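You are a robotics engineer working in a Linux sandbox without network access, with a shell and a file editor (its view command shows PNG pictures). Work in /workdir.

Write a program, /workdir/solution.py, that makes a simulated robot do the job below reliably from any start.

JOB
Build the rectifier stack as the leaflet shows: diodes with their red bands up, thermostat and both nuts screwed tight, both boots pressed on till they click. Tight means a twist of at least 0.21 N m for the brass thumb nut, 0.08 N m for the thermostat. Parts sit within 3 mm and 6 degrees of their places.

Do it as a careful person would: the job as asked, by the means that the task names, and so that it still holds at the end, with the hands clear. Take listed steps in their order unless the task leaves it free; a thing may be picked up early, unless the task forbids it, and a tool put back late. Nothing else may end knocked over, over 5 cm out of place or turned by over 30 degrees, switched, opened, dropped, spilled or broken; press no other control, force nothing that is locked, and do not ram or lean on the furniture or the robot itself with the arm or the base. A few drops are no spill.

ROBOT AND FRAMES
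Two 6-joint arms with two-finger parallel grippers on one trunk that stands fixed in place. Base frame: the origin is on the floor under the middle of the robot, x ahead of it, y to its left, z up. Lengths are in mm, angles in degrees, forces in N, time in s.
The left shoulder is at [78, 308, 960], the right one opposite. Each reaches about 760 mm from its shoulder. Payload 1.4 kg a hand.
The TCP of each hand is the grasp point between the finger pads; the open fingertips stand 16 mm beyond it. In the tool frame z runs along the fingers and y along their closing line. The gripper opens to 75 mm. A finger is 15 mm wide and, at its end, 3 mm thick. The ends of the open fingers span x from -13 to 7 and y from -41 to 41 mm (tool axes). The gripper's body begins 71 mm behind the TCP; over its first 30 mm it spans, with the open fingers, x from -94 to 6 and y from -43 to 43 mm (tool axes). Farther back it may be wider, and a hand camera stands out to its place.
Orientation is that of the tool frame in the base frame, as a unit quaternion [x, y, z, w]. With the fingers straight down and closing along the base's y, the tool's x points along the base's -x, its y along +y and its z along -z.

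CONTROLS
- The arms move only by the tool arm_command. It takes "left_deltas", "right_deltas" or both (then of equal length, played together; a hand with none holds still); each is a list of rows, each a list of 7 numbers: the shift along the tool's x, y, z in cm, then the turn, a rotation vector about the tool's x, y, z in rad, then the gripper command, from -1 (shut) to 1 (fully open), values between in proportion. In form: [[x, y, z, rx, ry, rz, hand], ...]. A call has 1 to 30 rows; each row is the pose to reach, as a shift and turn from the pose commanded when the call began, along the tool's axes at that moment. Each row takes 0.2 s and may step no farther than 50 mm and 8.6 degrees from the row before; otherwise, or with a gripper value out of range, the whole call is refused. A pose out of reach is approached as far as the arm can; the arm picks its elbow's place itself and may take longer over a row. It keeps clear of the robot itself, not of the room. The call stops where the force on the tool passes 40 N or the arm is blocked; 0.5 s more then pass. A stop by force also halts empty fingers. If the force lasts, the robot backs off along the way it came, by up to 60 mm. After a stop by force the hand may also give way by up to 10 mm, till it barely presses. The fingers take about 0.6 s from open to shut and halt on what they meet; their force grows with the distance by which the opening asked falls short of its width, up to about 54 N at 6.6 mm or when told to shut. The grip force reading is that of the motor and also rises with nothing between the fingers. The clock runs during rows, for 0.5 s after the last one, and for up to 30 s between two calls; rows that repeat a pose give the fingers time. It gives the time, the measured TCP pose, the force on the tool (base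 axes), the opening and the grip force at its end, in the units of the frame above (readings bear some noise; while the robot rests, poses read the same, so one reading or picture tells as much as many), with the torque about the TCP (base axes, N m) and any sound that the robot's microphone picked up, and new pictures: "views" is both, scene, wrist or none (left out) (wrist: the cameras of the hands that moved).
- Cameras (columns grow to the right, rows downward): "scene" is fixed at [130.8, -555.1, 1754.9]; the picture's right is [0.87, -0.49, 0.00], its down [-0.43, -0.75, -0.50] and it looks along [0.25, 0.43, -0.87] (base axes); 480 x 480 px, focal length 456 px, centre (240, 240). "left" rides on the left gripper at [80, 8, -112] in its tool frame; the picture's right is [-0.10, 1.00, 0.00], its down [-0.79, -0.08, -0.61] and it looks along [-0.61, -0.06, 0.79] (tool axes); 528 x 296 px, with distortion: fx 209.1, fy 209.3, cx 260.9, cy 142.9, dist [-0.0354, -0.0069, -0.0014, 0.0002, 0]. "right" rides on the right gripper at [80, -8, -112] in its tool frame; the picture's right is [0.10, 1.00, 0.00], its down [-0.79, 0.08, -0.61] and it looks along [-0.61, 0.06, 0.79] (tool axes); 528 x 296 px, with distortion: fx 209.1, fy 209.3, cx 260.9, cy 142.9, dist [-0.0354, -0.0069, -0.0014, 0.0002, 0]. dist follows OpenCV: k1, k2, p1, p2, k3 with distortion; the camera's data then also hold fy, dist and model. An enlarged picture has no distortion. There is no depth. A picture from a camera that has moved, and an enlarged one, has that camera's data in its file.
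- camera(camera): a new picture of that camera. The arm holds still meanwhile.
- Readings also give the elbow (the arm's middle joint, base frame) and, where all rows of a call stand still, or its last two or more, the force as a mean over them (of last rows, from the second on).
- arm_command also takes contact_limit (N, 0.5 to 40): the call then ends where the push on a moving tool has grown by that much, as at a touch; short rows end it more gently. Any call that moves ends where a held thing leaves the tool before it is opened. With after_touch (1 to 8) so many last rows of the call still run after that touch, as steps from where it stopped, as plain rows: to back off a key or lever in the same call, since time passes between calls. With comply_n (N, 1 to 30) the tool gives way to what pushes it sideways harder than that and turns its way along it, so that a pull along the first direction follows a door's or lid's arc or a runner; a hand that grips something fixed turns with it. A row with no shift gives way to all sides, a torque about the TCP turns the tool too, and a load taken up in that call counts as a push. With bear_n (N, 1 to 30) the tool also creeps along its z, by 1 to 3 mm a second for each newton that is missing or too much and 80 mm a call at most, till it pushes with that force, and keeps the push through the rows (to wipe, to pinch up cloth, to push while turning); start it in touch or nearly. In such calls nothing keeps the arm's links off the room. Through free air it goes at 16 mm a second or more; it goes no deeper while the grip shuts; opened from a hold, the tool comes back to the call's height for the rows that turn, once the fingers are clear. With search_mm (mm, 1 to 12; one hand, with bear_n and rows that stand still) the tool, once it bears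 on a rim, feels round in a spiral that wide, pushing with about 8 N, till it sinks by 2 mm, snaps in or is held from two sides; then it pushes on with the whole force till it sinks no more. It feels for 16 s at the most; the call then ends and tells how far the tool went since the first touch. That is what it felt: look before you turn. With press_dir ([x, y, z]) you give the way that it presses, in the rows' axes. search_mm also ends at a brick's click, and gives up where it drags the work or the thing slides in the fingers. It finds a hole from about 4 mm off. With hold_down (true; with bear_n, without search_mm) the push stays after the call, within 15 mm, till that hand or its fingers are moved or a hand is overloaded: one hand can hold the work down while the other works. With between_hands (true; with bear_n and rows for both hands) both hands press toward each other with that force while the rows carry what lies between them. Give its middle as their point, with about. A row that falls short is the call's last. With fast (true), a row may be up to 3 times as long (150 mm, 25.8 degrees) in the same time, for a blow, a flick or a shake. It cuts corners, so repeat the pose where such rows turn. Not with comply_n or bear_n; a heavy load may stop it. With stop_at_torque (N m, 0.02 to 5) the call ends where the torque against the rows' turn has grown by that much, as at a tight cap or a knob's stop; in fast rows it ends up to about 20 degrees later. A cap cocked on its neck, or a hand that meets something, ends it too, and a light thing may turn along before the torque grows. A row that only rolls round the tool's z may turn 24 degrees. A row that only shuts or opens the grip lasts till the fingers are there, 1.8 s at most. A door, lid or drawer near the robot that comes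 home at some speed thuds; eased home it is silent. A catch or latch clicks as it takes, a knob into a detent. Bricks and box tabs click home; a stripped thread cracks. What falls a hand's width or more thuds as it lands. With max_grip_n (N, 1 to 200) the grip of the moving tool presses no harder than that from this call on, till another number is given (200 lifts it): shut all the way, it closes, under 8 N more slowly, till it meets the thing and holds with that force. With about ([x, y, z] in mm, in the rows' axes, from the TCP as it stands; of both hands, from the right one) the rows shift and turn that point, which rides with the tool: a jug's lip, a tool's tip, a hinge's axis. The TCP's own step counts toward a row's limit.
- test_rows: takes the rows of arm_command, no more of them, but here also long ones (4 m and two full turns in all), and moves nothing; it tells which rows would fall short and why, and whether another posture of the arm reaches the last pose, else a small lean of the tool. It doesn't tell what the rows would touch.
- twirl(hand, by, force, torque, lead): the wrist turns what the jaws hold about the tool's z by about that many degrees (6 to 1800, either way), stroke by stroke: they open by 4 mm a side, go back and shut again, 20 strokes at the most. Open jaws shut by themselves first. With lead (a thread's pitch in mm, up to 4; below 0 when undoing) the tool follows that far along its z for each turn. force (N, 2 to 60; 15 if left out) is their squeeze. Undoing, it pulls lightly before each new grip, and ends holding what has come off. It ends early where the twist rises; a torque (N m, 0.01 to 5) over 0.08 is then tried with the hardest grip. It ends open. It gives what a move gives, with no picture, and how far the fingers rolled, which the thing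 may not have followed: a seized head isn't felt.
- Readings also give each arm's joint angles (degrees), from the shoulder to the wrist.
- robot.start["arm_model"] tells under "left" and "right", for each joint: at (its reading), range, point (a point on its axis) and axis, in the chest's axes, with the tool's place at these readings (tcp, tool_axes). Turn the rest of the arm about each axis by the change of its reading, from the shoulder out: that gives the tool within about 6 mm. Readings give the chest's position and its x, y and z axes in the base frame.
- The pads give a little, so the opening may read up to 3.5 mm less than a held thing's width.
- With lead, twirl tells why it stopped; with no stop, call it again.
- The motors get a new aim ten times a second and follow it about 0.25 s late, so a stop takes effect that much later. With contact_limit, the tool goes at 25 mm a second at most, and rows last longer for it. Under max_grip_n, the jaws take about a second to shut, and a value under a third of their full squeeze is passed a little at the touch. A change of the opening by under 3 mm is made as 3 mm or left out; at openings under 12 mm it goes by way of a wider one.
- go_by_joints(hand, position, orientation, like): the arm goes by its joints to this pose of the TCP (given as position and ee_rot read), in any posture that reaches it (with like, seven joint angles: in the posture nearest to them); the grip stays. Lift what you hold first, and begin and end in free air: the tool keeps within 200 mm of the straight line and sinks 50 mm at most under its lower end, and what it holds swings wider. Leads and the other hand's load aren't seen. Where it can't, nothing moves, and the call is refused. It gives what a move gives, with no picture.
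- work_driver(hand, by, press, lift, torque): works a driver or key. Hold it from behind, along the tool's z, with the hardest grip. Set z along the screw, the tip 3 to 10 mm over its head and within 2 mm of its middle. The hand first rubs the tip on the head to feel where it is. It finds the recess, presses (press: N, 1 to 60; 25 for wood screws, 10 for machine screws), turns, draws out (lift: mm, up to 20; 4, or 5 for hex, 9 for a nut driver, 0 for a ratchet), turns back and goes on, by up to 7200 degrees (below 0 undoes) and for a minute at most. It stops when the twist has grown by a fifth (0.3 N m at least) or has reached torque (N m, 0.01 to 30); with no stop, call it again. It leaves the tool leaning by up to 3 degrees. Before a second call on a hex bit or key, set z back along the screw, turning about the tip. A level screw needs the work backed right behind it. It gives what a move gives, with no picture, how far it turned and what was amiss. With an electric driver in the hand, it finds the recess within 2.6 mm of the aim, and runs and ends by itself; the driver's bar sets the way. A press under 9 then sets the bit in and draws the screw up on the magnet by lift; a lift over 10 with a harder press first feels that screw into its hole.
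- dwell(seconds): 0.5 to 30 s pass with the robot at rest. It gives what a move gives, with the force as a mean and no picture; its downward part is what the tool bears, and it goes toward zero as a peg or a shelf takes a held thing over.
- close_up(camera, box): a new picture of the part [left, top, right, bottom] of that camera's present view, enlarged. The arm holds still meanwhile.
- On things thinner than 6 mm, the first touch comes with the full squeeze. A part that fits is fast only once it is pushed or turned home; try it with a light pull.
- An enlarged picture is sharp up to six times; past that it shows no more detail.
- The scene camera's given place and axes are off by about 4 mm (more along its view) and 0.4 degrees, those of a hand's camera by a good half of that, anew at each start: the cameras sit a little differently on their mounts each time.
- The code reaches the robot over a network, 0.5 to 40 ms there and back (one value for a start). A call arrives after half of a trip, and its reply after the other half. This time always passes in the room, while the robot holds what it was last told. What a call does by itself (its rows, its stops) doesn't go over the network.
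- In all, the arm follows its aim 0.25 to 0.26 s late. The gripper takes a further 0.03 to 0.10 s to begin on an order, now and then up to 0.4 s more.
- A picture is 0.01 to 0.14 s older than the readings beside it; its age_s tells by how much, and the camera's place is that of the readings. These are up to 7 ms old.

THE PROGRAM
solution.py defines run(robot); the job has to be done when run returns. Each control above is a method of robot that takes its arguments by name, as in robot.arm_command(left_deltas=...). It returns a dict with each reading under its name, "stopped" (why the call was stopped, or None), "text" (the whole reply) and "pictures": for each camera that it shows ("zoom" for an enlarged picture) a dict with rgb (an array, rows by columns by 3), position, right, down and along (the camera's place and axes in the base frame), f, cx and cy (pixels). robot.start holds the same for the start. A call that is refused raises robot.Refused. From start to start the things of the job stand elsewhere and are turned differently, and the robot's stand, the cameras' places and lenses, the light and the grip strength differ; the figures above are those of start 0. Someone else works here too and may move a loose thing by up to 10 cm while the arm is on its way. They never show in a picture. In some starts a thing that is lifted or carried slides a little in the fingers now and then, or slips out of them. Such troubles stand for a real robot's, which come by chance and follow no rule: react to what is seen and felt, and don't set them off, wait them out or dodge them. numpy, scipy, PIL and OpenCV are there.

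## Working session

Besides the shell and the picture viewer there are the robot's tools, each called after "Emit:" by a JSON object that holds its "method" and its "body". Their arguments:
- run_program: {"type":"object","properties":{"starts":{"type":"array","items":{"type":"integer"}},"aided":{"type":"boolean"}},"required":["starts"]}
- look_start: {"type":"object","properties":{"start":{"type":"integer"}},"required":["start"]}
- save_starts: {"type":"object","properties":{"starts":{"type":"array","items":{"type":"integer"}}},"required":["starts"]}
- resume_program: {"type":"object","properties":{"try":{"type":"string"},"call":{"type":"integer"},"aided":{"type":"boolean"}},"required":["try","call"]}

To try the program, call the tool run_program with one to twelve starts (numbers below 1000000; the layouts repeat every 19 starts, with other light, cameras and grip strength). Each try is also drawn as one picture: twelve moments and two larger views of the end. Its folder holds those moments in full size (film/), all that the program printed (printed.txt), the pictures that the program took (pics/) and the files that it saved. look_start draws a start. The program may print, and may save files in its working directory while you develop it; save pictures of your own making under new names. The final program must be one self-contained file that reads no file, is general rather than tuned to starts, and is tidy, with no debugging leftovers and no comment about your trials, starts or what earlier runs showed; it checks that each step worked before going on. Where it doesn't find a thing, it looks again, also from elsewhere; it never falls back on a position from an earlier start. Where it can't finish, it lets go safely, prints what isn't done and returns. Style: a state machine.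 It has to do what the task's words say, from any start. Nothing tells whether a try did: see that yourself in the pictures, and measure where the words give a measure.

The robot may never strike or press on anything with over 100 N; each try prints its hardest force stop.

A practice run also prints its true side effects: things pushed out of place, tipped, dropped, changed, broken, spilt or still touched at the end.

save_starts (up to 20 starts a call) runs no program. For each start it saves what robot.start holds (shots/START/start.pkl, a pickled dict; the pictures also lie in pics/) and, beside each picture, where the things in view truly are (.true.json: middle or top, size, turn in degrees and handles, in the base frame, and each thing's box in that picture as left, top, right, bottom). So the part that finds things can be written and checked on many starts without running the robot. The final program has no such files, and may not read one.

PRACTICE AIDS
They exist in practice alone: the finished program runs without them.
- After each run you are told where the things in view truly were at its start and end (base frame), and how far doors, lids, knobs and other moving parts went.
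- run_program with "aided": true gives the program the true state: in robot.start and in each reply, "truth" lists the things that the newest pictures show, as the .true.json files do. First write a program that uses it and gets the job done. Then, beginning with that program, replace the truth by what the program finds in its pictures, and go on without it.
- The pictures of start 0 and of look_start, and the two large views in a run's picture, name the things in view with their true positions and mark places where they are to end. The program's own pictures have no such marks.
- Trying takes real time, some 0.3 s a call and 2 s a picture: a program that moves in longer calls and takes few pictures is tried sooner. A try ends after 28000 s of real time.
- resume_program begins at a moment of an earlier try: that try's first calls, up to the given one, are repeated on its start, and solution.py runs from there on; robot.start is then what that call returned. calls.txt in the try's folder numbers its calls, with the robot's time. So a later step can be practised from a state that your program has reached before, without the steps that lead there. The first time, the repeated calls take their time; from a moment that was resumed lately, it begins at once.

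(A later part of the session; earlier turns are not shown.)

```bash
cd /workdir/dev && wc -l kin.py fit.py parts.py hand.py arm.py calviews.py find.py plan.py job.py trace.py && sed -n 1,480p job.py
```

```text
   155 kin.py
   335 fit.py
   173 parts.py
   213 hand.py
   180 arm.py
    27 calviews.py
   328 find.py
   697 plan.py
   879 job.py
   117 trace.py
  3104 total

# --------------------------------------------------------- the state machine

MATES = {DIODE: LOCATOR, BLUE_BOOT: LOWER_BAR, RED_BOOT: UPPER_BAR}
SLEEVE_TOP = PLATE_Z + 36
BASE_CORNERS = np.r_[grid((-120, 120), (-70, 70), 0), grid((-120, 120), (-70, 70), PLATE_Z),
                     grid((-STUD_X, STUD_X), (0,), STUD_TOP)]
STUD_GRIP = round_grip(4, (PLATE_Z + 27, 8))
LOOSE_RISE = {THERMOSTAT: 3, NUT: 9, BLUE_BOOT: 4, RED_BOOT: 4}
GENTLE_N, FIRM_N, HARDEST_N = 7, 30, 200
SCREW_GRIP_N = {THERMOSTAT: 40, NUT: HARDEST_N}
TIGHT_NM = {THERMOSTAT: 0.16, NUT: 0.31}
NUT_PITCH, NUT_TRAVEL = 1.25, 7.8


class State(Enum):
    FIND_BASE = auto()
    CALIBRATE = auto()
    SURVEY = auto()
    SITE_BASE = auto()
    TOW = auto()
    CHOOSE_PART = auto()
    PLAN = auto()
    INSPECT = auto()
    SEARCH = auto()
    RAKE = auto()
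    GRASP = auto()
    DRAG = auto()
    CARRY = auto()
    SET_DOWN = auto()
    ALIGN = auto()
    INSERT = auto()
    LOWER = auto()
    VERIFY = auto()
    SCREW = auto()
    PRESS = auto()
    PUT_BACK = auto()
    RECOVER = auto()
    FINISH = auto()
    DONE = auto()


def turned(T, centre, degrees):
    return twist(T, np.r_[0, 0, 0, 0, 0, np.radians(degrees)], centre)


def yaw_between(A, B):
    return np.degrees(rotvec(B[:3, :3] @ A[:3, :3].T)[2])


def ledges(kind, place):
    """The heights above its place at which a part can be caught on its way down."""
    return [entry_rise(kind, place)] + ([SLEEVE_TOP - place[2, 3]] if kind.radius is None else [])


def rise_of(kind, T, goal):
    """How far above its goal a part is: a long one at its higher end."""
    return apply(inv(goal) @ T, grid((0,) if kind.radius else (-STUD_X, STUD_X), (0,), 0))[:, 2].max()


class Job:
    """The state machine: each state is the method of its name, which gives the next state."""

    def __init__(self, robot):
        self.robot = robot
        self.arms = [Arm(robot, hand) for hand in SIDE]
        self.scene = Scene()
        self.rng = np.random.default_rng(1)
        self.steps = list(STEPS)
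        self.tries = Counter()
        self.views, self.sweeps = [], 0
        self.sited, self.pull, self.tow_way = False, None, []
        self.part = self.move = self.seated = self.trouble = None
        self.banned, self.ledges = [], []
        self.just_seen = self.laid = self.fastened = self.base_lost = self.map_stale = False
        self.rise = self.seems = 0.0

    def run(self, state=State.FIND_BASE):
        while state is not State.DONE:
            state = self.step(state)

    def step(self, state):
        try:
            return getattr(self, state.name.lower())()
        except (Trouble, self.robot.Refused, ValueError) as trouble:
            self.trouble = str(trouble)
            return State.DONE if state is State.FINISH else State.RECOVER

    def again(self, what, limit):
        """Count a try at something within the step at hand; False once there have been too many."""
        self.tries[what] += 1
        return self.tries[what] <= limit

    @property
    def arm(self):
        return self.move.arm

    @property
    def place(self):
        return self.steps[0][1]

    @property
    def goal(self):
        return self.scene.base.T @ self.place

    def approach_rise(self):
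        """The height above its place to which the part is carried: more for a long one, which may sag."""
        return entry_rise(self.part.kind, self.place) + (14 if self.part.kind.radius else 24)

    # ---- moving

    def travel(self, arm, tool):
        for other in self.arms:
            if other is not arm and apart(other.aim, polar_pose(other.hand, 72, 260, 1000))[0] > 30:
                self.park(other)
        self.follow_route(arm, tool)

    def follow_route(self, arm, tool):
        arm.anchor()
        stopped = arm.run(self.scene.route(arm, tool, None if arm.hold is None else self.part))
        if stopped:
            raise Trouble(stopped)
        arm.anchor()
        arm.settle()

    def park(self, arm):
        tool = polar_pose(arm.hand, 72, 260, 1000)
        if arm.tool[2, 3] < 930 and self.scene.things:
            self.follow_route(arm, tool)
        else:
            arm.swing(tool)
        arm.adrift = True

    def let_go(self, arm, opening, height=HOVER):
        arm.grip(opening)
        arm.hold = None
        arm.rise(height)
        arm.anchor()

    # ---- looking

    def sweep(self):
        """Views of the whole table, each time from somewhat other places."""
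        views, by = [], (0, 11, -7)[self.sweeps % 3]
        self.sweeps += 1
        for arm in self.arms:
            self.park(arm)
        for arm in self.arms:
            arm.opening = 0
            for tool in ([polar_pose(arm.hand, a + by, 250, 1000) for a in (50, 20, -10, -40)]
                         + [polar_pose(arm.hand, a + by, 425, 960, 7) for a in (-44, -22, 0, 22, 44)]):
                arm.swing(tool)
                views.append(arm.picture(grow=4))
            self.park(arm)
        return views

    def look_at(self, arm, part):
        """Fit a part near where it is taken to lie; True if it shows there."""
        view, others, kind = arm.picture(part.corners, margin=16), self.scene.others(part), part.kind
        fit = Fit(part.T, -1)
        for shift, reach in ((3, 30), (9, 70)):
            tilt = 5 if part.lying else 0.7 * shift if kind is WASHER else 1
            sigma = (shift, shift, 1.5, tilt, tilt, 10) if kind.radius else (shift, shift, 0.7 * shift, 2, 2, 0.6 * shift)
            wider = max((locate_part([view], kind, turned(part.T, part.middle, a), sigma, part.middle, others, reach, bred=2)
                         for a in ((0, 30, -30, 180) if part.lying else (0,))), key=lambda f: f.merit)
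            fit = wider if wider.merit > fit.merit + 0.06 else fit
            if fit.merit > 0.65:
                break
        doubtful = fit.merit < (0.48 if kind.tints else 0.53 if kind is COOLER else 0.65)
        if fit.merit < 0.3 or doubtful and fit.merit * colour_score([view], part.look, settled(kind, fit.T), others) < 0.176:
            return False
        part.T, self.seems = rested(kind, fit.T, view.eye)
        return True

    def find(self, views, kinds, low, high):
        """Add to the scene the missing parts of these kinds that show between two corners, on the table or on the stack."""
        scene = self.scene
        corners = scene.base.corners[:, :2]
        areas = [(low, high, TABLE_Z)]
        if self.sited and (low < corners.max(0)).all() and (corners.min(0) < high).all():
            areas += [(corners.min(0), corners.max(0), floor) for floor in scene.floors()]
        lenience = Counter({self.steps[0][0]: 0.05 * max(self.tries['survey'] - 1, 0)})
        wanted = {kind: kind.count - len(scene.of(kind)) for kind in kinds}
        scene.things += find_things(views, wanted, scene.things, areas, scene.on_mat, lenience)
        scene.add_washer_rest()

    def look_in_hand(self, view):
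        """Fit the held part in the tool's frame; True if it shows between the fingers."""
        arm, kind = self.arm, self.part.kind
        seen = copy.copy(view)
        seen.T = inv(arm.model.fingers)
        fit = Fit(arm.hold)
        for sigma, enough in (((1.5, 1, 1.5, 2, 3, 2), 0.78), ((4, 1.5, 4, 3, 8, 2), 0.55), ((7, 2, 7, 10, 16, 3), 0)):
            wider = locate_part([seen], kind, arm.hold, sigma, np.array([0, 0, 10.0]), reach=14, tries=2, bred=3)
            fit = wider if wider.merit > fit.merit + 0.06 else fit
            if fit.merit > enough:
                break
        if fit.merit > 0.3:
            arm.hold = fit.T
        self.part.T = view.T @ arm.model.fingers @ arm.hold
        return fit.merit > 0.3

    def look_at_base(self, views, focus):
        """The base's pose as these views show it, most exact at a point of it. The scene's base follows."""
        scene, base, shape = self.scene, self.scene.base, Shape().add(BASE.shape)
        hiding = any(arm.hold is not None for arm in self.arms) and self.part.kind.radius is None
        bars = [thing for thing in scene.of(LOWER_BAR) + scene.of(UPPER_BAR) if thing.built and hiding]
        for bar in bars:
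            shape.add(bar.kind.shape, *bar.place[:3, 3])
        pivot, others = apply(base.T, focus), scene.others(base, *bars)
        fit = locate(views, shape, base.T, (2.5, 2.5, 2, 0.4, 0.4, 0.8), pivot, others, 10)
        if fit.merit < 0.7:
            wider = locate(views, shape, base.T, (6, 6, 2, 0.4, 0.4, 2), pivot, others, 24, (0, -2, 2), bred=3)
            fit = wider if wider.merit > fit.merit + 0.04 else fit
        if fit.merit < 0.5:
            loose = [(thing.kind.shape, thing.T) for thing in scene.loose]
            wide = locate(views, shape, base.T, (30, 30, 2, 0.4, 0.4, 10), pivot, loose, 90, (0, -4, 4, -9, 9, -15, 15))
            fit = wide if wide.merit > fit.merit and wide.count > 70 else fit
        self.base_lost = fit.merit < 0.3
        if self.base_lost:
            raise Trouble('the lower heat sink is not where it was')
        self.scene.move_base(levelled(fit.T, focus))
        return fit.T

    def look_at_place(self, arm, points):
        """A close view of some points at the place in work, and the pose that this place has in it."""
        scene, place = self.scene, self.place
        wide, close = arm.picture(), arm.picture(points, margin=8)
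        focus = apply(inv(scene.base.T), points.mean(0))
        frame = self.look_at_base([wide, close], focus)
        if self.part.kind in MATES:
            mate = scene.of(MATES[self.part.kind])[0]
            fit = refine([close, wide], mate.kind.shape, frame @ mate.place, (0.8, 0.8, 0.5, 0.3, 0.3, 0.4),
                         apply(frame, focus), scene.others(mate))
            frame = fit.T @ inv(mate.place) if fit.share > 0.4 else frame
        return close, frame @ place

    # ---- states: getting to know the table

    def find_base(self):
        self.views = self.sweep()
        T = find_base(self.views)
        if T is None:
            return State.FIND_BASE if self.again('find base', 2) else self.give_up('the lower heat sink was not found')
        self.scene.things = [Thing(BASE, T)]
        return State.CALIBRATE

    def calibrate(self):
        calibration = Calibration({arm.hand: arm.model for arm in self.arms}, self.scene.base.T)
        for arm in self.arms:
            options, good = base_view_poses(arm, calibration.base, self.rng), 0
            for _ in range(min(len(options), 14)):
                tool, _ = options.pop(int(np.argmax([calibration.gain(arm.hand, T, noise) for T, noise in options])))
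                arm.swing(tool)
                doubt, top = calibration.doubt(arm.hand, arm.read()), calibration.top()
                view = arm.picture(apply(calibration.base, BASE_CORNERS), margin=10 + 2 * doubt[:3].max(), grow=4)
                reach = np.clip(2.5 * min(doubt[:3].max(), 25) * view.f / np.linalg.norm(view.eye - top), 6, 80)
                fit = locate([view], BASE.shape, calibration.base, np.minimum(2 * doubt, np.repeat([40, 8], 3)), top,
                             reach=reach, turns=(0,) if doubt[5] < 1 else (-6, -3, 0, 3, 6))
                self.views.append(view)
                if fit.share > 0.6:
                    calibration.add(arm.hand, view, fit)
                    good += 1
                if good == 9:
                    break
            if good < 4:
                self.park(arm)
                return State.FIND_BASE if self.again('find base', 2) else self.give_up('the cameras could not be calibrated')
            self.measure_fingers(arm)
            self.park(arm)
        self.scene.base.T = calibration.base
        for view in self.views:
            view.T, view.colours = view.arm.model.camera(view.read), {}
        for arm in self.arms:
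            arm.balance = white_balance([view for view in self.views if view.arm is arm], calibration.base)
        return State.SURVEY

    def measure_fingers(self, arm):
        """Where the fingertips are in the camera's frame."""
        arm.swing(polar_pose(arm.hand, 0, 300, 940, -10))
        shapes = {}
        for opening in (70, 20):
            gap = arm.grip(opening)
            view = arm.picture(apply(arm.tool, [(6, -45, 16), (6, 45, 16), (6, 0, -15)]))
            view.T, view.blocked[:] = arm.model.mount, False
            shapes[view] = finger_shape(gap)
        fit = locate(list(shapes), shapes, np.eye(4), (3, 3, 3, 0.2, 0.2, 0.2), np.array([6, 0, 10.0]), reach=24)
        if fit.share > 0.35:
            arm.model.fingers = inv(arm.model.mount) @ fit.T @ pose(None, (-0.9, 0, 2.3))

    def survey(self):
        scene = self.scene
        views, self.views = self.views or self.sweep(), []
        earlier = scene.loose
        scene.things = [thing for thing in scene.things if thing not in earlier]
        if self.sweeps > 1:
            try:
                self.look_at_base(best_views(views, apply(scene.base.T, BASE_CORNERS), (), 3), (0, 0, PLATE_Z))
            except Trouble:
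                T = find_base(views)
                if T is None:
                    raise
                scene.move_base(T)
        self.base_lost = self.map_stale = False
        scene.outline_mat(views)
        self.find(views, LOOSE_KINDS, MAP_LOW, MAP_HIGH)
        for thing in earlier:
            alike = scene.of(thing.kind)
            if len(alike) < thing.kind.count and all(apart(thing.T, other.T)[0] > 20 for other in alike):
                scene.things.append(thing)
        scene.map_mat(views)
        self.part = None
        return State.SITE_BASE

    # ---- states: bringing the base within easy reach

    def site_base(self):
        if not self.sited and self.again('site', 12):
            self.pull, self.tow_way, in_the_way = plan_tow(self.scene, self.arms)
            if in_the_way:
                self.part, self.banned = in_the_way[0], []
                return State.PLAN
            if self.pull:
                return State.TOW
        if not self.sited:
            self.sited, self.tow_way = True, []
            self.steps += [(BAR_REST, T) for T in self.scene.rest_places.values() if T is not None]
            self.tries.clear()
        return State.CHOOSE_PART

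    def tow(self):
        scene, (side, shift), self.part = self.scene, self.pull, None
        stud = np.array([side * STUD_X, 0, 0])
        tools = shifted((spins(NUT)[:, None] @ STUD_GRIP.poses).reshape(-1, 4, 4), apply(scene.base.T, stud))
        after = copy.copy(scene)
        after.things = [thing for thing in scene.things if thing.kind is not BASE]
        after.things.append(Thing(BASE, towed(scene.base.T, side, shift)[-1]))
        costs = [scene.hand_cost(arm, tools, STUD_GRIP.opening, [], 50)
                 + after.hand_cost(arm, shifted(tools, shift), STUD_GRIP.opening, [], 50) for arm in self.arms]
        k, g = np.unravel_index(np.argmin(costs), np.shape(costs))
        if not np.isfinite(costs[k][g]):
            self.tries['site'] = 99
            return State.SITE_BASE
        arm, tool = self.arms[k], tools[g]
        arm.opening = STUD_GRIP.opening
        self.travel(arm, shifted(tool, 50 * UP))
        before = apply(scene.base.T, stud)
        error = apply(self.look_at_base([arm.picture()], stud + STUD_TOP * UP), stud) - before
        if np.linalg.norm(error) > 15:
            return State.SURVEY
        tool = shifted(tool, error)
        if arm.line(tool, 10):
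            raise Trouble('the hand met something on its way to a stud')
        if abs(arm.grip(0, max_grip_n=FIRM_N) - STUD_GRIP.width) < 3:
            arm.line(shifted(tool, shift + 6 * unit(shift)), 8)
            arm.line(shifted(arm.aim, -4 * unit(shift)), 4)
            scene.move_base(towed(scene.base.T, side, (arm.tool[:3, 3] - tool[:3, 3]) * (1, 1, 0))[-1])
        self.let_go(arm, STUD_GRIP.opening, 50)
        self.travel(arm, self.overview(arm, apply(scene.base.T, [0, 0, 0])))
        self.look_at_base([arm.picture()], stud + PLATE_Z * UP)
        return State.SITE_BASE

    def overview(self, arm, point):
        """A high tool pose from which the camera sees the table round a point."""
        away = (point - arm_base(arm.hand))[:2]
        azimuth = np.degrees(np.arctan2(away[1], away[0])) * arm.side
        return polar_pose(arm.hand, np.clip(azimuth, -55, 70), np.clip(np.linalg.norm(away) - 20, 240, 450), 930, 0)

    # ---- states: fetching a part

    def choose_part(self):
        if not self.steps:
            return State.FINISH
        kind = self.steps[0][0]
        if kind is BAR_REST:
            return State.PUT_BACK
        for thing in self.scene.of(kind):
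            if thing.built and thing.place is self.place:
                self.part, self.laid, self.fastened, self.rise = thing, True, False, 0.0
                return State.SCREW
        options = [thing for thing in self.scene.loose if thing.kind is kind]
        options.sort(key=lambda thing: apart(thing.T, self.goal)[0])
        if not options:
            return State.SURVEY if self.again('survey', 4) else self.give_up('no %s was found' % kind.name)
        self.part, self.banned = options[self.tries['no way'] % len(options)], []
        rest_unknown = self.part.on_rib and not self.scene.rests_under(self.part)
        return State.SEARCH if rest_unknown and self.again('rest', 1) else State.PLAN

    def plan(self):
        scene, part = self.scene, self.part
        if part.kind is BAR_REST:
            return State.PUT_BACK
        if not self.again('plan', 24 if self.sited else 40):
            return self.give_up('the %s could not be brought to its place' % part.kind.name)
        if self.sited:
            stir = max(self.tries['plan'] - 5, 0)
            carrying = partial(plan_move, goal=self.goal, lift=self.approach_rise(), banned=self.banned, stir=stir)
        else:
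            carrying = partial(plan_move, goal=None, keep_clear=[Thing(BASE, T) for T in self.tow_way], banned=self.banned)
        planners = [carrying, plan_pinch, plan_rake]
        first = min(len(self.banned) // 2, 2) if min(reaches(part.middle)) > 600 and not part.on_rib else 0
        for planner, elbow in product(planners[first:] + planners[:first], (EASY_ELBOW, STRETCHED_ELBOW)):
            for arm in self.arms:
                arm.model.least_elbow = elbow
            move = planner(scene, self.arms, part)
            if move:
                self.move = move
                return State.INSPECT
        if not self.sited:
            self.tries['site'] = 99
            return State.SITE_BASE
        if not self.again('no way', 3):
            return self.give_up('no grasp was found for the %s' % part.kind.name)
        others = [thing for thing in scene.of(part.kind) if not thing.built]
        return State.CHOOSE_PART if self.tries['no way'] % len(others) else State.SURVEY

    def inspect(self):
        """Go over the part, and set the grasp by a close look."""
        arm, move, part = self.arm, self.move, self.part
        arm.opening = move.grip.opening
        hover, then = arm.over(move.tool, HOVER), State.RAKE if move.purpose == 'rake' else State.GRASP
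        blind = DECK.hides((hover @ arm.model.mount)[:3, 3], part.corners).any()
        seen, self.just_seen = self.just_seen and (blind or max(np.divide(apart(arm.tool, hover), (40, 20))) < 1), False
        if not seen:
            arm.opening = FULL_GAP if blind else arm.opening
            self.travel(arm, plan_look(self.scene, arm, part) if blind else hover)
            before = Thing(part.kind, part.T)
            if not self.look_at(arm, part):
                self.banned.append(move.tool)
                return State.SEARCH
            if part.kind.radius and not (part.lying and move.grip.carries):
                tool = shifted(move.tool, part.middle - before.middle)
            else:
                tool = part.T @ inv(before.T) @ move.tool
            distance, angle = apart(tool, move.tool)
            if distance > 12 or angle > 25 or np.isinf(self.scene.hand_cost(arm, tool[None], move.grip.opening, [part], 25)[0]):
                self.just_seen = True
                return State.PLAN
            move.tool = tool
        if seen or blind:
            arm.opening = move.grip.opening
            self.travel(arm, arm.over(move.tool, HOVER))
        return then

    def search(self):
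        """Look round the place where the part was last, from three sides."""
        arm, part, scene = self.arm, self.part, self.scene
        if not self.again('search', 14):
            return self.give_up('the %s could not be made out' % part.kind.name)
        views, middle = [arm.picture()], part.middle
        azimuth = np.degrees(np.arctan2(*(middle - arm_base(arm.hand))[1::-1])) * arm.side
        radius = reach(arm.hand, middle)
        arm.opening = 0
        for by in (-14, 14):
            self.travel(arm, polar_pose(arm.hand, np.clip(azimuth + by, -55, 70), np.clip(radius - 110, 240, 450), 930, 7))
            views.append(arm.picture(grow=4))
        scene.things.remove(part)
        known = list(scene.things)
        self.find(views, [part.kind], middle[:2] - 170, middle[:2] + 170)
        found = [thing for thing in scene.of(part.kind) if thing not in known]
        if not found:
            self.part = None
            return State.SURVEY
        self.part = min(found, key=lambda thing: np.linalg.norm(thing.middle - middle))
        if np.linalg.norm(self.part.middle - middle) > 10:
            self.banned = []
        return State.PLAN if self.sited else State.SITE_BASE

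    def rake(self):
        """Draw the part nearer under a fingertip, which the wrist bears down."""
        arm, part, tool = self.arm, self.part, shifted(self.move.tool, self.seems * UP)
        shift = (self.move.target[:3, 3] - part.T[:3, 3]) * (1, 1, 0)
        pressing = [arm.model.nodded(shifted(tool, share * shift), 6) for share in np.linspace(0, 1, 5)]
        if not arm.line(tool, 8) and not arm.line(pressing[0], 4):
            arm.run(arm.rows(pressing, 4))
            arm.line(shifted(tool, shift), 4)
            part.T = shifted(part.T, shift)
        return self.drawn(0)

    def grasp(self):
```

```bash
cd /workdir/dev && sed -n 480,880p job.py
```

```text
    def grasp(self):
        """Come down round the part, feeling for what it lies on where the fingertips go that low, and grip it."""
        arm, move, part, tool = self.arm, self.move, self.part, shifted(self.move.tool, self.seems * UP)
        tips = apply(inv(part.T) @ move.tool, PAD_END)[:, 2].min()
        arm.lags, feel = [], abs(tips) < 1 and not part.lying
        for height, step in ((5, 10),) + (((-1.5, 4), (-4, 2.5)) if feel else ((0, 4),)):
            if height > -2:
                arm.note_lag()
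            missed = arm.line(arm.toward(shifted(tool, height * UP)), step)
            over = arm.tool[2, 3] - tool[2, 3]
            expected = shifted(tool, np.clip(over, min(height, 0), max(height, 0)) * UP)
            missed = missed or apart(arm.tool, expected)[0] > 4 + max(height, 0) / 2
            if missed or height < 0 and over > height + 2.5 and not part.on_rib:
                break
        if part.kind.radius is None:
            squeezes = [HARDEST_N]
        else:
            squeezes = [GENTLE_N] if move.purpose == 'drag' else [GENTLE_N, FIRM_N] if part.lying else [FIRM_N]
        if missed or not all(self.fits_grip(arm.grip(0, max_grip_n=squeeze)) for squeeze in squeezes):
            self.banned.append(move.tool)
            self.let_go(arm, move.grip.opening)
            return State.PLAN if len(self.banned) % 2 else State.SEARCH
        arm.hold = shifted(inv(move.tool) @ part.T, -apply(inv(tool), arm.tool[:3, 3]) * (1, 0, 1))
        if move.purpose == 'drag':
            return State.DRAG
        if arm.rise(30, 8) or not self.fits_grip(arm.gap):
            raise Trouble('the %s did not come up' % part.kind.name)
        return State.CARRY

    def fits_grip(self, gap):
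        return -5 < gap - self.move.grip.width < 3.5 + self.move.grip.play

    def drag(self):
        arm, move, part = self.arm, self.move, self.part
        shift = (move.target[:3, 3] - part.T[:3, 3]) * (1, 1, 0)
        start, turn = arm.tool, yaw_between(part.T, move.target) if part.kind is BAR_REST else 0
        arm.line(turned(shifted(arm.aim, shift + (start[2, 3] - arm.aim[2, 3] + 0.5) * UP), move.target[:3, 3], turn), 6)
        part.T = shifted(part.T, (arm.tool[:3, 3] - start[:3, 3]) * (1, 1, 0))
        return self.drawn(move.grip.opening)

    def drawn(self, opening):
        """Let go of a part that was slid. Its rest may have come along, so the table is to be mapped anew after this step."""
        self.map_stale |= self.part.kind in ON_RESTS
        self.let_go(self.arm, opening)
        self.banned = []
        return State.SEARCH

    def carry(self):
        arm, move, part = self.arm, self.move, self.part
        self.look_in_hand(arm.picture(Thing(part.kind, arm.tool @ arm.hold).corners, margin=10))
        if move.purpose != 'build':
            return State.SET_DOWN
        self.ledges, self.rise = ledges(part.kind, self.place), LOOSE_RISE.get(part.kind, 0)
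        self.laid = self.fastened = False
        tool, cost = self.best_spin(self.goal, self.approach_rise())
        if np.isinf(cost):
            move.target = None
            return State.SET_DOWN
        self.travel(arm, shifted(tool, self.approach_rise() * UP))
        arm.lags = []
        arm.note_lag()
        self.tries['tap'] = 0
        return State.ALIGN

    def best_spin(self, target, lift, near=None):
        """Of the tool poses that have the held part at a target, the best or the nearest to another, and its cost."""
        arm, part = self.arm, self.part
        any_spin = near is not None and part.kind.radius
        turns = pose(rot(np.radians(np.arange(360))[:, None] * UP)) if any_spin else spins(part.kind)
        tools = target @ turns @ inv(arm.hold)
        if near is not None:
            tools = min(tools, key=lambda T: apart(T, near)[1])[None]
        opening, balls = self.move.grip.opening, hand_balls(arm.hand, self.move.grip.opening)
        sinks = Thing(part.kind, target).corners[:, 2].min() - (apply_all(tools, balls[:, :3])[..., 2] - balls[:, 3]).min(1)
        costs = self.scene.hand_cost(arm, shifted(tools, np.outer(np.maximum(sinks, 0) + 1.5, UP)), opening, [part], lift, 20)
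        return tools[costs.argmin()], costs.min()

    def release_height(self, tool):
        """How far above a tool pose the fingers keep off what is below them."""
        balls = hand_balls(self.arm.hand, self.move.grip.width + 4)
        heights = np.arange(0, 16, 0.5)
        pts = apply(tool, balls[:, :3]) + heights[:, None, None] * UP
        return heights[np.argmax(self.scene.clearance(pts, balls[:, 3], [self.part]).min(1) > -0.3)]

    def set_down(self):
        """Put the held part on the table: where the move has it go, else at any free place."""
        arm, move, part = self.arm, self.move, self.part
        tool, cost = (None, np.inf) if move.target is None else self.best_spin(move.target, 30)
        if np.isinf(cost):
            poses, prices = relay_poses(self.scene, part, [Thing(BASE, T) for T in self.tow_way])
            options = [(*self.best_spin(T, 30), price + np.linalg.norm(T[:2, 3] - (400, arm.tool[1, 3])) / 100)
                       for T, price in zip(poses, prices)]
            tool, cost, _ = min(options, key=lambda option: option[1] + option[2], default=(None, np.inf, 0))
        if np.isinf(cost):
            raise Trouble('there is no room to put down the %s' % part.kind.name)
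        target = tool @ arm.hold
        self.travel(arm, shifted(tool, 30 * UP))
        self.look_in_hand(arm.picture(Thing(part.kind, arm.tool @ arm.hold).corners, margin=10))
        tool = self.best_spin(target, 30, tool)[0]
        tool = shifted(tool, self.release_height(tool) * UP)
        arm.lags = []
        for height, step in ((5, 10), (-0.7, 2.5)):
            arm.note_lag()
            if arm.line(arm.toward(shifted(tool, height * UP)), step):
                break
        part.T = settled(part.kind, target)
        self.let_go(arm, move.grip.opening)
        self.banned = []
        if self.base_lost:
            return State.SURVEY
        if not self.look_at(arm, part):
            return State.SEARCH
        return State.PLAN if self.sited else State.SITE_BASE

    # ---- states: building it in

    def align(self):
        """Look at the held part and at what it goes on, and work out where the hand has it in its place."""
        arm, part, ledge = self.arm, self.part, self.ledges[0]
        if not self.fits_grip(arm.gap):
            raise Trouble('the %s slipped out' % part.kind.name)
        part.T = arm.tool @ arm.hold
        entry = self.goal[:3, 3] + np.outer((ledge, max(ledge - 25, 0)), UP)
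        view, goal = self.look_at_place(arm, np.r_[part.corners, entry])
        self.look_in_hand(view)
        self.seated = self.best_spin(goal, ledge, arm.tool)[0]
        distance, angle = apart(arm.tool, shifted(self.seated, self.height() * UP))
        if (distance > 6 or angle > 4) and self.again('align', 8):
            self.hover(ledge + 9)
            return State.ALIGN
        return State.INSERT

    def height(self):
        """How far the hand is above where it has the part in its place."""
        return self.arm.tool[2, 3] - self.seated[2, 3]

    def posed(self, height, aside=(0, 0), roll=0.0, yaw=0.0):
        """The tool pose with the held part at a height above its place: beside it, rolled about its length, turned."""
        hold = self.arm.hold
        return self.seated @ hold @ pose(rot_z(np.radians(yaw)) @ rot_x(-np.radians(roll)), (*aside, height)) @ inv(hold)

    def sink(self, tool, step):
        stopped = self.arm.line(self.arm.toward(tool), step)
        if stopped:
            raise Trouble(stopped)

    def hover(self, *place):
        """Take the held part to a pose in free air."""
        tool = self.posed(*place)
        self.sink(tool, 6)
        distance, angle = apart(self.arm.tool, tool)
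        if distance > 9 or angle > 4:
            raise Trouble('the %s is caught' % self.part.kind.name)
        self.arm.note_lag()

    def wiggle(self, ledge):
        """Work a long part over the sleeves: rolled, so that they meet the low sides of its holes first."""
        arm, k = self.arm, np.arange(60)
        way = max((1, -1), key=lambda way: min(arm.model.slack(self.posed(ledge + 4, roll=11 * way), arm.gap), 15))
        self.hover(ledge + 4, (0, 2.5 * way), 11 * way)
        sway = ramp(k, 59, 50)[:, None] * np.c_[3.5 * np.sin(0.487 * k), way * (5 * np.cos(0.785 * k) - 2), np.sin(0.338 * k)]
        heights, rolls = ledge + np.interp(k, (0, 44, 59), (1.8, -2.6, -7)), 11 * way * ramp(k, 56, 40)
        stopped = arm.run([arm.model.command(arm.toward(self.posed(height, (x, y), roll, yaw)))
                           for height, roll, (x, y, yaw) in zip(heights, rolls, sway)])
        if stopped:
            raise Trouble(stopped)

    def insert(self):
        """Try the part on the next ledge, each time a little elsewhere, till it goes past."""
        arm, part, ledge = self.arm, self.part, self.ledges[0]
        depths = (5, 9) if part.kind in (COLLAR, WASHER) else (5,)
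        sight = unit(SIGHT @ arm.hold[:3, :3] * (1, 1, 0))
        for _ in range(3 if part.kind.radius else 1):
            if not self.again('tap', 15 if part.kind.radius else 3):
                raise Trouble('the %s does not go on' % part.kind.name)
            count = max(self.tries['tap'] - 2, 0) * bool(part.kind.radius)
            aside = np.sqrt(count) * (0.65 * np.cos(2.4 * count) * sight + 0.4 * np.sin(2.4 * count) * np.cross(UP, sight))[:2]
            if part.kind.radius is None and len(self.ledges) == 1:
                self.wiggle(ledge)
            else:
                self.hover(ledge + 3, aside)
                for depth in depths:
                    self.sink(self.posed(ledge - depth, aside), 2)
                    if self.height() > ledge - depth + 2.5:
                        break
            height = self.height()
            if part.kind.radius is None and height < ledge - 2:
                goal = self.seated @ arm.hold
                self.look_in_hand(arm.picture(Thing(part.kind, arm.tool @ arm.hold).corners, margin=8))
                height = rise_of(part.kind, part.T, goal)
            if height < ledge - depths[-1] + 2.5:
                self.ledges.pop(0)
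                self.seated, self.tries['tap'] = self.posed(0, aside), 0
                if not self.ledges:
                    return State.LOWER
                break
        self.hover(self.ledges[0] + 7)
        return State.ALIGN

    def lower(self):
        """Take the part down till it rests or is held up, and let go of it."""
        arm, part = self.arm, self.part
        end = max(self.release_height(self.seated), LOOSE_RISE.get(part.kind, 0) - 0.5)
        start = self.height()
        for height in np.linspace(start, end, int(max(start - end, 0) / 9) + 2)[1:] if start > end else ():
            self.sink(self.posed(height), 4)
            if self.height() > height + 3:
                break
        entry = entry_rise(part.kind, self.place)
        if part.kind.radius and self.height() > max(entry - 10, end + 5) and self.again('held up', 3):
            self.ledges = [entry]
            self.hover(entry + 7)
            return State.ALIGN
        part.T, part.turned, self.laid = self.goal, 0.0, True
        self.let_go(arm, self.move.grip.width + 9, max(entry - self.height(), 30))
        return State.VERIFY

    def look_at_seat(self, arm):
        """Fit the part at its place; gives the fit, and how far above and beside the place it is."""
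        part, loose = self.part, self.rise
        view, goal = self.look_at_place(arm, np.r_[part.corners, part.corners + 10 * UP])
        others = self.scene.others(part)
        fit = locate_part([view], part.kind, shifted(goal, loose * UP), (0.6, 0.6, 2, 1, 1, 0.4), None, others, 10, bred=2)
        if fit.merit < 0.6:
            guesses = [shifted(goal, rise * UP) for rise in [0, 6] + ledges(part.kind, self.place)]
            wide = max((locate_part([view], part.kind, T, (1.5, 1.5, 5, 5, 5, 1), None, others, 30, bred=2) for T in guesses),
                       key=lambda f: f.merit)
            fit = wide if wide.merit > fit.merit + 0.1 else fit
        return fit, rise_of(part.kind, fit.T, goal), np.linalg.norm((fit.T - goal)[:2, 3])

    def verify(self):
        """See how the part sits at its place, and choose what it still needs."""
        arm, part = self.arm, self.part
        if not self.again('verify', 12):
            return self.give_up('the %s does not sit right' % part.kind.name)
        part.T, part.place, part.built = self.goal, self.place, False
        least = 0.3 if self.laid and part.kind.radius else 0.5
        look = fit, rise, aside = self.look_at_seat(arm)
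        if fit.merit < least + 0.15 or rise > self.rise + 3 or aside > 3.5:
            arm.opening = FULL_GAP
            self.travel(arm, plan_look(self.scene, arm, part))
            fit, rise, aside = max(self.look_at_seat(arm), look, key=lambda look: look[0].merit * min(look[0].count, 60))
        if fit.merit < least:
            return State.SEARCH
        if rise > LOOSE_RISE.get(part.kind, 0) + 3 or aside > 3.5:
            part.T, self.banned = settled(part.kind, fit.T), []
            return State.PLAN
        if self.fastened and rise > 3.5:
            self.fastened, part.turned = False, max(NUT_TRAVEL - rise, 0) * 360 / NUT_PITCH
        part.built, self.rise = True, rise
        if part.kind in LOOSE_RISE and not self.fastened:
            return State.SCREW if part.kind in TIGHT_NM else State.PRESS
        return self.next_step()

    def next_step(self):
        self.steps.pop(0)
        self.tries.clear()
        self.part = None
        for arm in self.arms:
            arm.shunned = []
        return State.SURVEY if self.map_stale else State.CHOOSE_PART

    def approach(self, arm, tool, grip):
        """Bring an empty hand over a pose at the part in its place; gives that pose as a fresh look has it."""
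        if arm is None:
            raise Trouble('no hand gets at the %s' % self.part.kind.name)
        self.move, arm.opening = Move(arm, grip, tool, None, 'fasten', 0), grip.opening
        before = self.goal
        self.travel(arm, shifted(tool, HOVER * UP))
        return shifted(tool, self.look_at_place(arm, self.part.corners)[1][:3, 3] - before[:3, 3])

    def screw(self):
        """Turn the part stroke by stroke till it holds the twist asked for.

        The first nut is only run down at first: tightened alone, it would tilt the stack.
        """
        part, kind = self.part, self.part.kind
        grip, tight = GRIPS[kind][0], TIGHT_NM[kind]
        arm, planned, half = plan_strokes(self.scene, self.arms, part, self.goal, grip.opening)
        centre = self.goal[:3, 3]
        tool = self.approach(arm, planned, grip)
        centre = centre + tool[:3, 3] - planned[:3, 3]

        def turn(first, last, step):
            angles = np.linspace(first, last, int(abs(last - first) / step) + 2)
            return [arm.model.command(shifted(turned(tool, centre, a), (1 + a / half / 2) * UP)) for a in angles]

        def angle():
            return yaw_between(tool, arm.aim)

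        if arm.line(shifted(tool, UP), 8):
            raise Trouble('the hand met something on its way to the %s' % kind.name)
        for_now, stops = any(place is self.place for _, place in self.steps[1:]), 0
        limit = (NUT_TRAVEL - 0.6) * 360 / NUT_PITCH if for_now else part.turned + 3600
        while part.turned < limit - 10 and stops < 40:
            back = [arm.commanded] + turn(angle(), half, 20)
            openings = [grip.width + 9] * (len(back) + 2) + [0, 0]
            arm.play(back + back[-1:] * 4, openings, fast=True, max_grip_n=SCREW_GRIP_N[kind])
            if not self.fits_grip(arm.gap):
                raise Trouble('the fingers missed the %s' % kind.name)
            end = max(half - (limit - part.turned), -half)
            stopped = arm.run(turn(half, end, 8)[1:], stop_at_torque=tight * min(0.7 + 0.08 * stops, 1.1))
            if stopped:
                arm.run(turn(angle(), angle() - 14, 4)[1:])
            part.turned += half - angle()
            stops += bool(stopped) or abs(arm.torque[2]) > tight
            if stops > 1 and abs(arm.torque[2]) > tight:
                break
        else:
            if not for_now:
                raise Trouble('the %s does not get tight' % kind.name)
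        self.fastened, self.rise = True, 0.0
        self.let_go(arm, grip.width + 9, 30)
        return State.VERIFY

    def press(self):
        """Push the part down with the shut fingertips till it clicks."""
        arm, tool = plan_press(self.scene, self.arms, self.part)
        tool = self.approach(arm, tool, FINGERTIP)
        for height in np.arange(3, -14, -2.5):
            stopped = arm.line(shifted(tool, height * UP), 8 if height == 3 else 2.5)
            self.fastened |= arm.heard('snap')
            if stopped or self.fastened or arm.tool[2, 3] - arm.aim[2, 3] > 9:
                break
        self.rise *= not self.fastened
        self.let_go(arm, 0, 45)
        return State.VERIFY

    def put_back(self):
        """See whether a bar's rest still stands where it stood, and slide it back if not."""
        scene = self.scene
        if not scene.of(BAR_REST) and self.again('rest', 2):
            self.part, self.banned = Thing(BAR_REST, self.place), []
            self.move = Move(self.arms[np.argmin(reaches(self.part.middle))], FINGERTIP, None, None, 'look', 0)
            scene.things.append(self.part)
            return State.SEARCH
        at_home = False
        for rest in scene.of(BAR_REST):
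            home = min(self.place @ spins(BAR_REST), key=lambda T: apart(T, rest.T)[1])
            at_home = max(np.divide(apart(rest.T, home), (22, 12))) < 1
            move = not at_home and self.again('put back', 6) and plan_return(scene, self.arms, rest, home, self.banned)
            if move:
                self.part, self.move = rest, move
                return State.INSPECT
            scene.things.remove(rest)
        if not at_home:
            print('Not done: the rest of a bar may be out of its place.')
        return self.next_step()

    # ---- states: trouble, and the end

    def give_up(self, reason):
        self.trouble = reason
        return State.FINISH

    def recover(self):
        """Get the hands free and clear, then find out where the part in work is."""
        if not self.again('recover', 8):
            return State.FINISH
        part = self.part
        if self.move:
            self.arm.shunned.append(self.arm.tool)
        for arm in self.arms:
            arm.model.least_elbow = EASY_ELBOW
            if arm.hold is not None:
                part.T = arm.tool @ arm.hold
                if self.fits_grip(arm.gap):
                    arm.line(shifted(arm.tool, 30 * UP), 6)
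                    if self.move.purpose == 'build' and not self.base_lost and self.again('anew', 1):
                        return State.CARRY
                    self.move.target, self.move.purpose = None, 'relay'
                    return State.SET_DOWN
                arm.hold = None
            if arm.tool[2, 3] < 900:
                self.let_go(arm, self.move.grip.opening if part and self.move else arm.gap + 10, 45)
        if part is None or self.move is None or self.base_lost:
            return State.SURVEY
        at_place = part.kind is self.steps[0][0] and np.linalg.norm(part.T[:2, 3] - self.goal[:2, 3]) < 12
        return State.VERIFY if at_place else State.SEARCH

    def finish(self):
        if self.steps:
            print('Stopped: %s.' % self.trouble)
            print('Not done: ' + ', '.join(dict.fromkeys(kind.name for kind, _ in self.steps)))
        else:
            print('The rectifier stack is built.')
        if self.move and self.arm.hold is not None:
            self.move.target = None
            self.step(State.SET_DOWN)
        for arm in self.arms:
            if arm.hold is not None:
                height = Thing(self.part.kind, arm.tool @ arm.hold).corners[:, 2].min() - TABLE_Z
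                arm.line(shifted(arm.tool, -height * UP), 5, contact_limit=12)
                self.let_go(arm, self.move.grip.opening)
            self.park(arm)
        return State.DONE


def run(robot):
    Job(robot).run()
```

```bash
cd /workdir/dev && grep -n -B2 -A1 '^# ---' kin.py fit.py parts.py hand.py arm.py calviews.py find.py plan.py job.py | cut -c1-130; head -40 kin.py; cat calviews.py
```

```text
kin.py-15-from scipy.spatial.transform import Rotation
kin.py-16-
kin.py:17:# ---------------------------------------------------------------- geometry
kin.py-18-
--
kin.py-88-
kin.py-89-
kin.py:90:# -------------------------------------------------------------- kinematics
kin.py-91-
--
fit.py-1-
fit.py:2:# ------------------------------------------------------------------ shapes
fit.py-3-
--
fit.py-114-
fit.py-115-
fit.py:116:# ---------------------------------------------------------------- pictures
fit.py-117-
--
fit.py-170-
fit.py-171-
fit.py:172:# ------------------------------------------------ fitting shapes to pictures
fit.py-173-
--
parts.py-1-
parts.py:2:# --------------------------------------------------------------- the parts
parts.py-3-# Each part's frame has its origin at the middle of its underside, z up as it is built in.
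--
hand.py-1-
hand.py:2:# ---------------------------------------------------------------- the hand
hand.py-3-
--
hand.py-62-
hand.py-63-
hand.py:64:# ------------------------------------------------------------- calibration
hand.py-65-
--
arm.py-1-
arm.py:2:# ------------------------------------------------------------------ an arm
arm.py-3-
--
find.py-1-
find.py:2:# ------------------------------------------------------------ finding parts
find.py-3-
--
plan.py-1-
plan.py:2:# ------------------------------------------------------------------ grasps
plan.py-3-
--
plan.py-109-
plan.py-110-
plan.py:111:# ---------------------------------------------------------------- the table
plan.py-112-
--
plan.py-316-
plan.py-317-
plan.py:318:# -------------------------------------------------------------- planning
plan.py-319-
--
plan.py-578-
plan.py-579-
plan.py:580:# ------------------------------------------------------------------ the job
plan.py-581-
--
plan.py-607-
plan.py-608-
plan.py:609:# ---------------------------------------------------------- towing the base
plan.py-610-
--
job.py-1-
job.py:2:# --------------------------------------------------------- the state machine
job.py-3-
"""Builds the rectifier stack with two arms, as a state machine (class Job, at the end).

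The hand cameras find each part by its colours and fit a model of its edges. The arms are calibrated on the lower
heat sink, which is then towed within easy reach. Each part is grasped, looked at in the hand, set on its place
and looked at again before the next one follows. Lengths are in mm; a pose is a 4 x 4 matrix.
"""
import copy
from collections import Counter
from enum import Enum, auto
from functools import partial
from itertools import product

import cv2
import numpy as np
from scipy.spatial.transform import Rotation

# ---------------------------------------------------------------- geometry

AHEAD, UP = np.array([1.0, 0.0, 0.0]), np.array([0.0, 0.0, 1.0])
TABLE_Z = 730.0


def unit(v):
    v = np.asarray(v, float)
    return v / np.linalg.norm(v)


def ramp(x, a, b):
    return np.clip((x - a) / (b - a), 0, 1)


def rot(vec):
    """The matrices of rotation vectors."""
    vec = np.asarray(vec, float)
    turns = np.linalg.norm(vec, axis=-1)[..., None, None] / np.pi
    K = vec[..., [[0, 2, 1], [2, 0, 0], [1, 0, 0]]] * [[0, -1, 1], [1, 0, -1], [-1, 1, 0]]
    return np.eye(3) + np.sinc(turns) * K + np.sinc(turns / 2) ** 2 / 2 * K @ K


def rotvec(R):


def base_view_poses(arm, base, rng):
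    """Tool poses, well above everything, from which the camera sees most of the base's top."""
    top = apply(base, [0, 0, PLATE_Z])
    marks = apply(base, [(x, y, PLATE_Z) for x in np.linspace(-120, 120, 7) for y in (-70, -25, 25, 70)])
    bearing = np.arctan2(*(top - arm_base(arm.hand))[1::-1])
    found = []
    for _ in range(2500):
        R = tool_rot(bearing + rng.uniform(-1.9, 1.9), rng.uniform(-0.45, 0.9), rng.uniform(-0.5, 0.5))
        ray = R @ arm.model.mount[:3, :3] @ unit([rng.uniform(-0.45, 0.45), rng.uniform(-0.42, -0.2), 1])
        distance = rng.uniform(230, 480)
        T = pose(R, top - distance * ray - R @ arm.model.mount[:3, 3])
        x, y, z = T[:3, 3]
        if z < 895 or ray[2] > -0.5 or not 230 < x < 600 or y * arm.side < -160 or arm.model.slack(T) < 8:
            continue
        if apply(T, arm.model.mount[:3, 3])[2] < 950:
            continue
        c = apply(inv(T @ arm.model.mount), marks)
        u, v = c[:, 0] / c[:, 2], c[:, 1] / c[:, 2]
        seen = (np.abs(u) < 1.0) & (v > -0.6) & (v < 0.25) & (np.abs(u) > 0.6 * (v + 0.2))
        if seen.mean() > 0.85:
            blur = distance / 300 / -ray[2]
            found.append((T, np.diag((blur * np.r_[[0.4] * 3, np.radians([0.15] * 3)]) ** 2)))
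        if len(found) == 90:
            break
    return found
```

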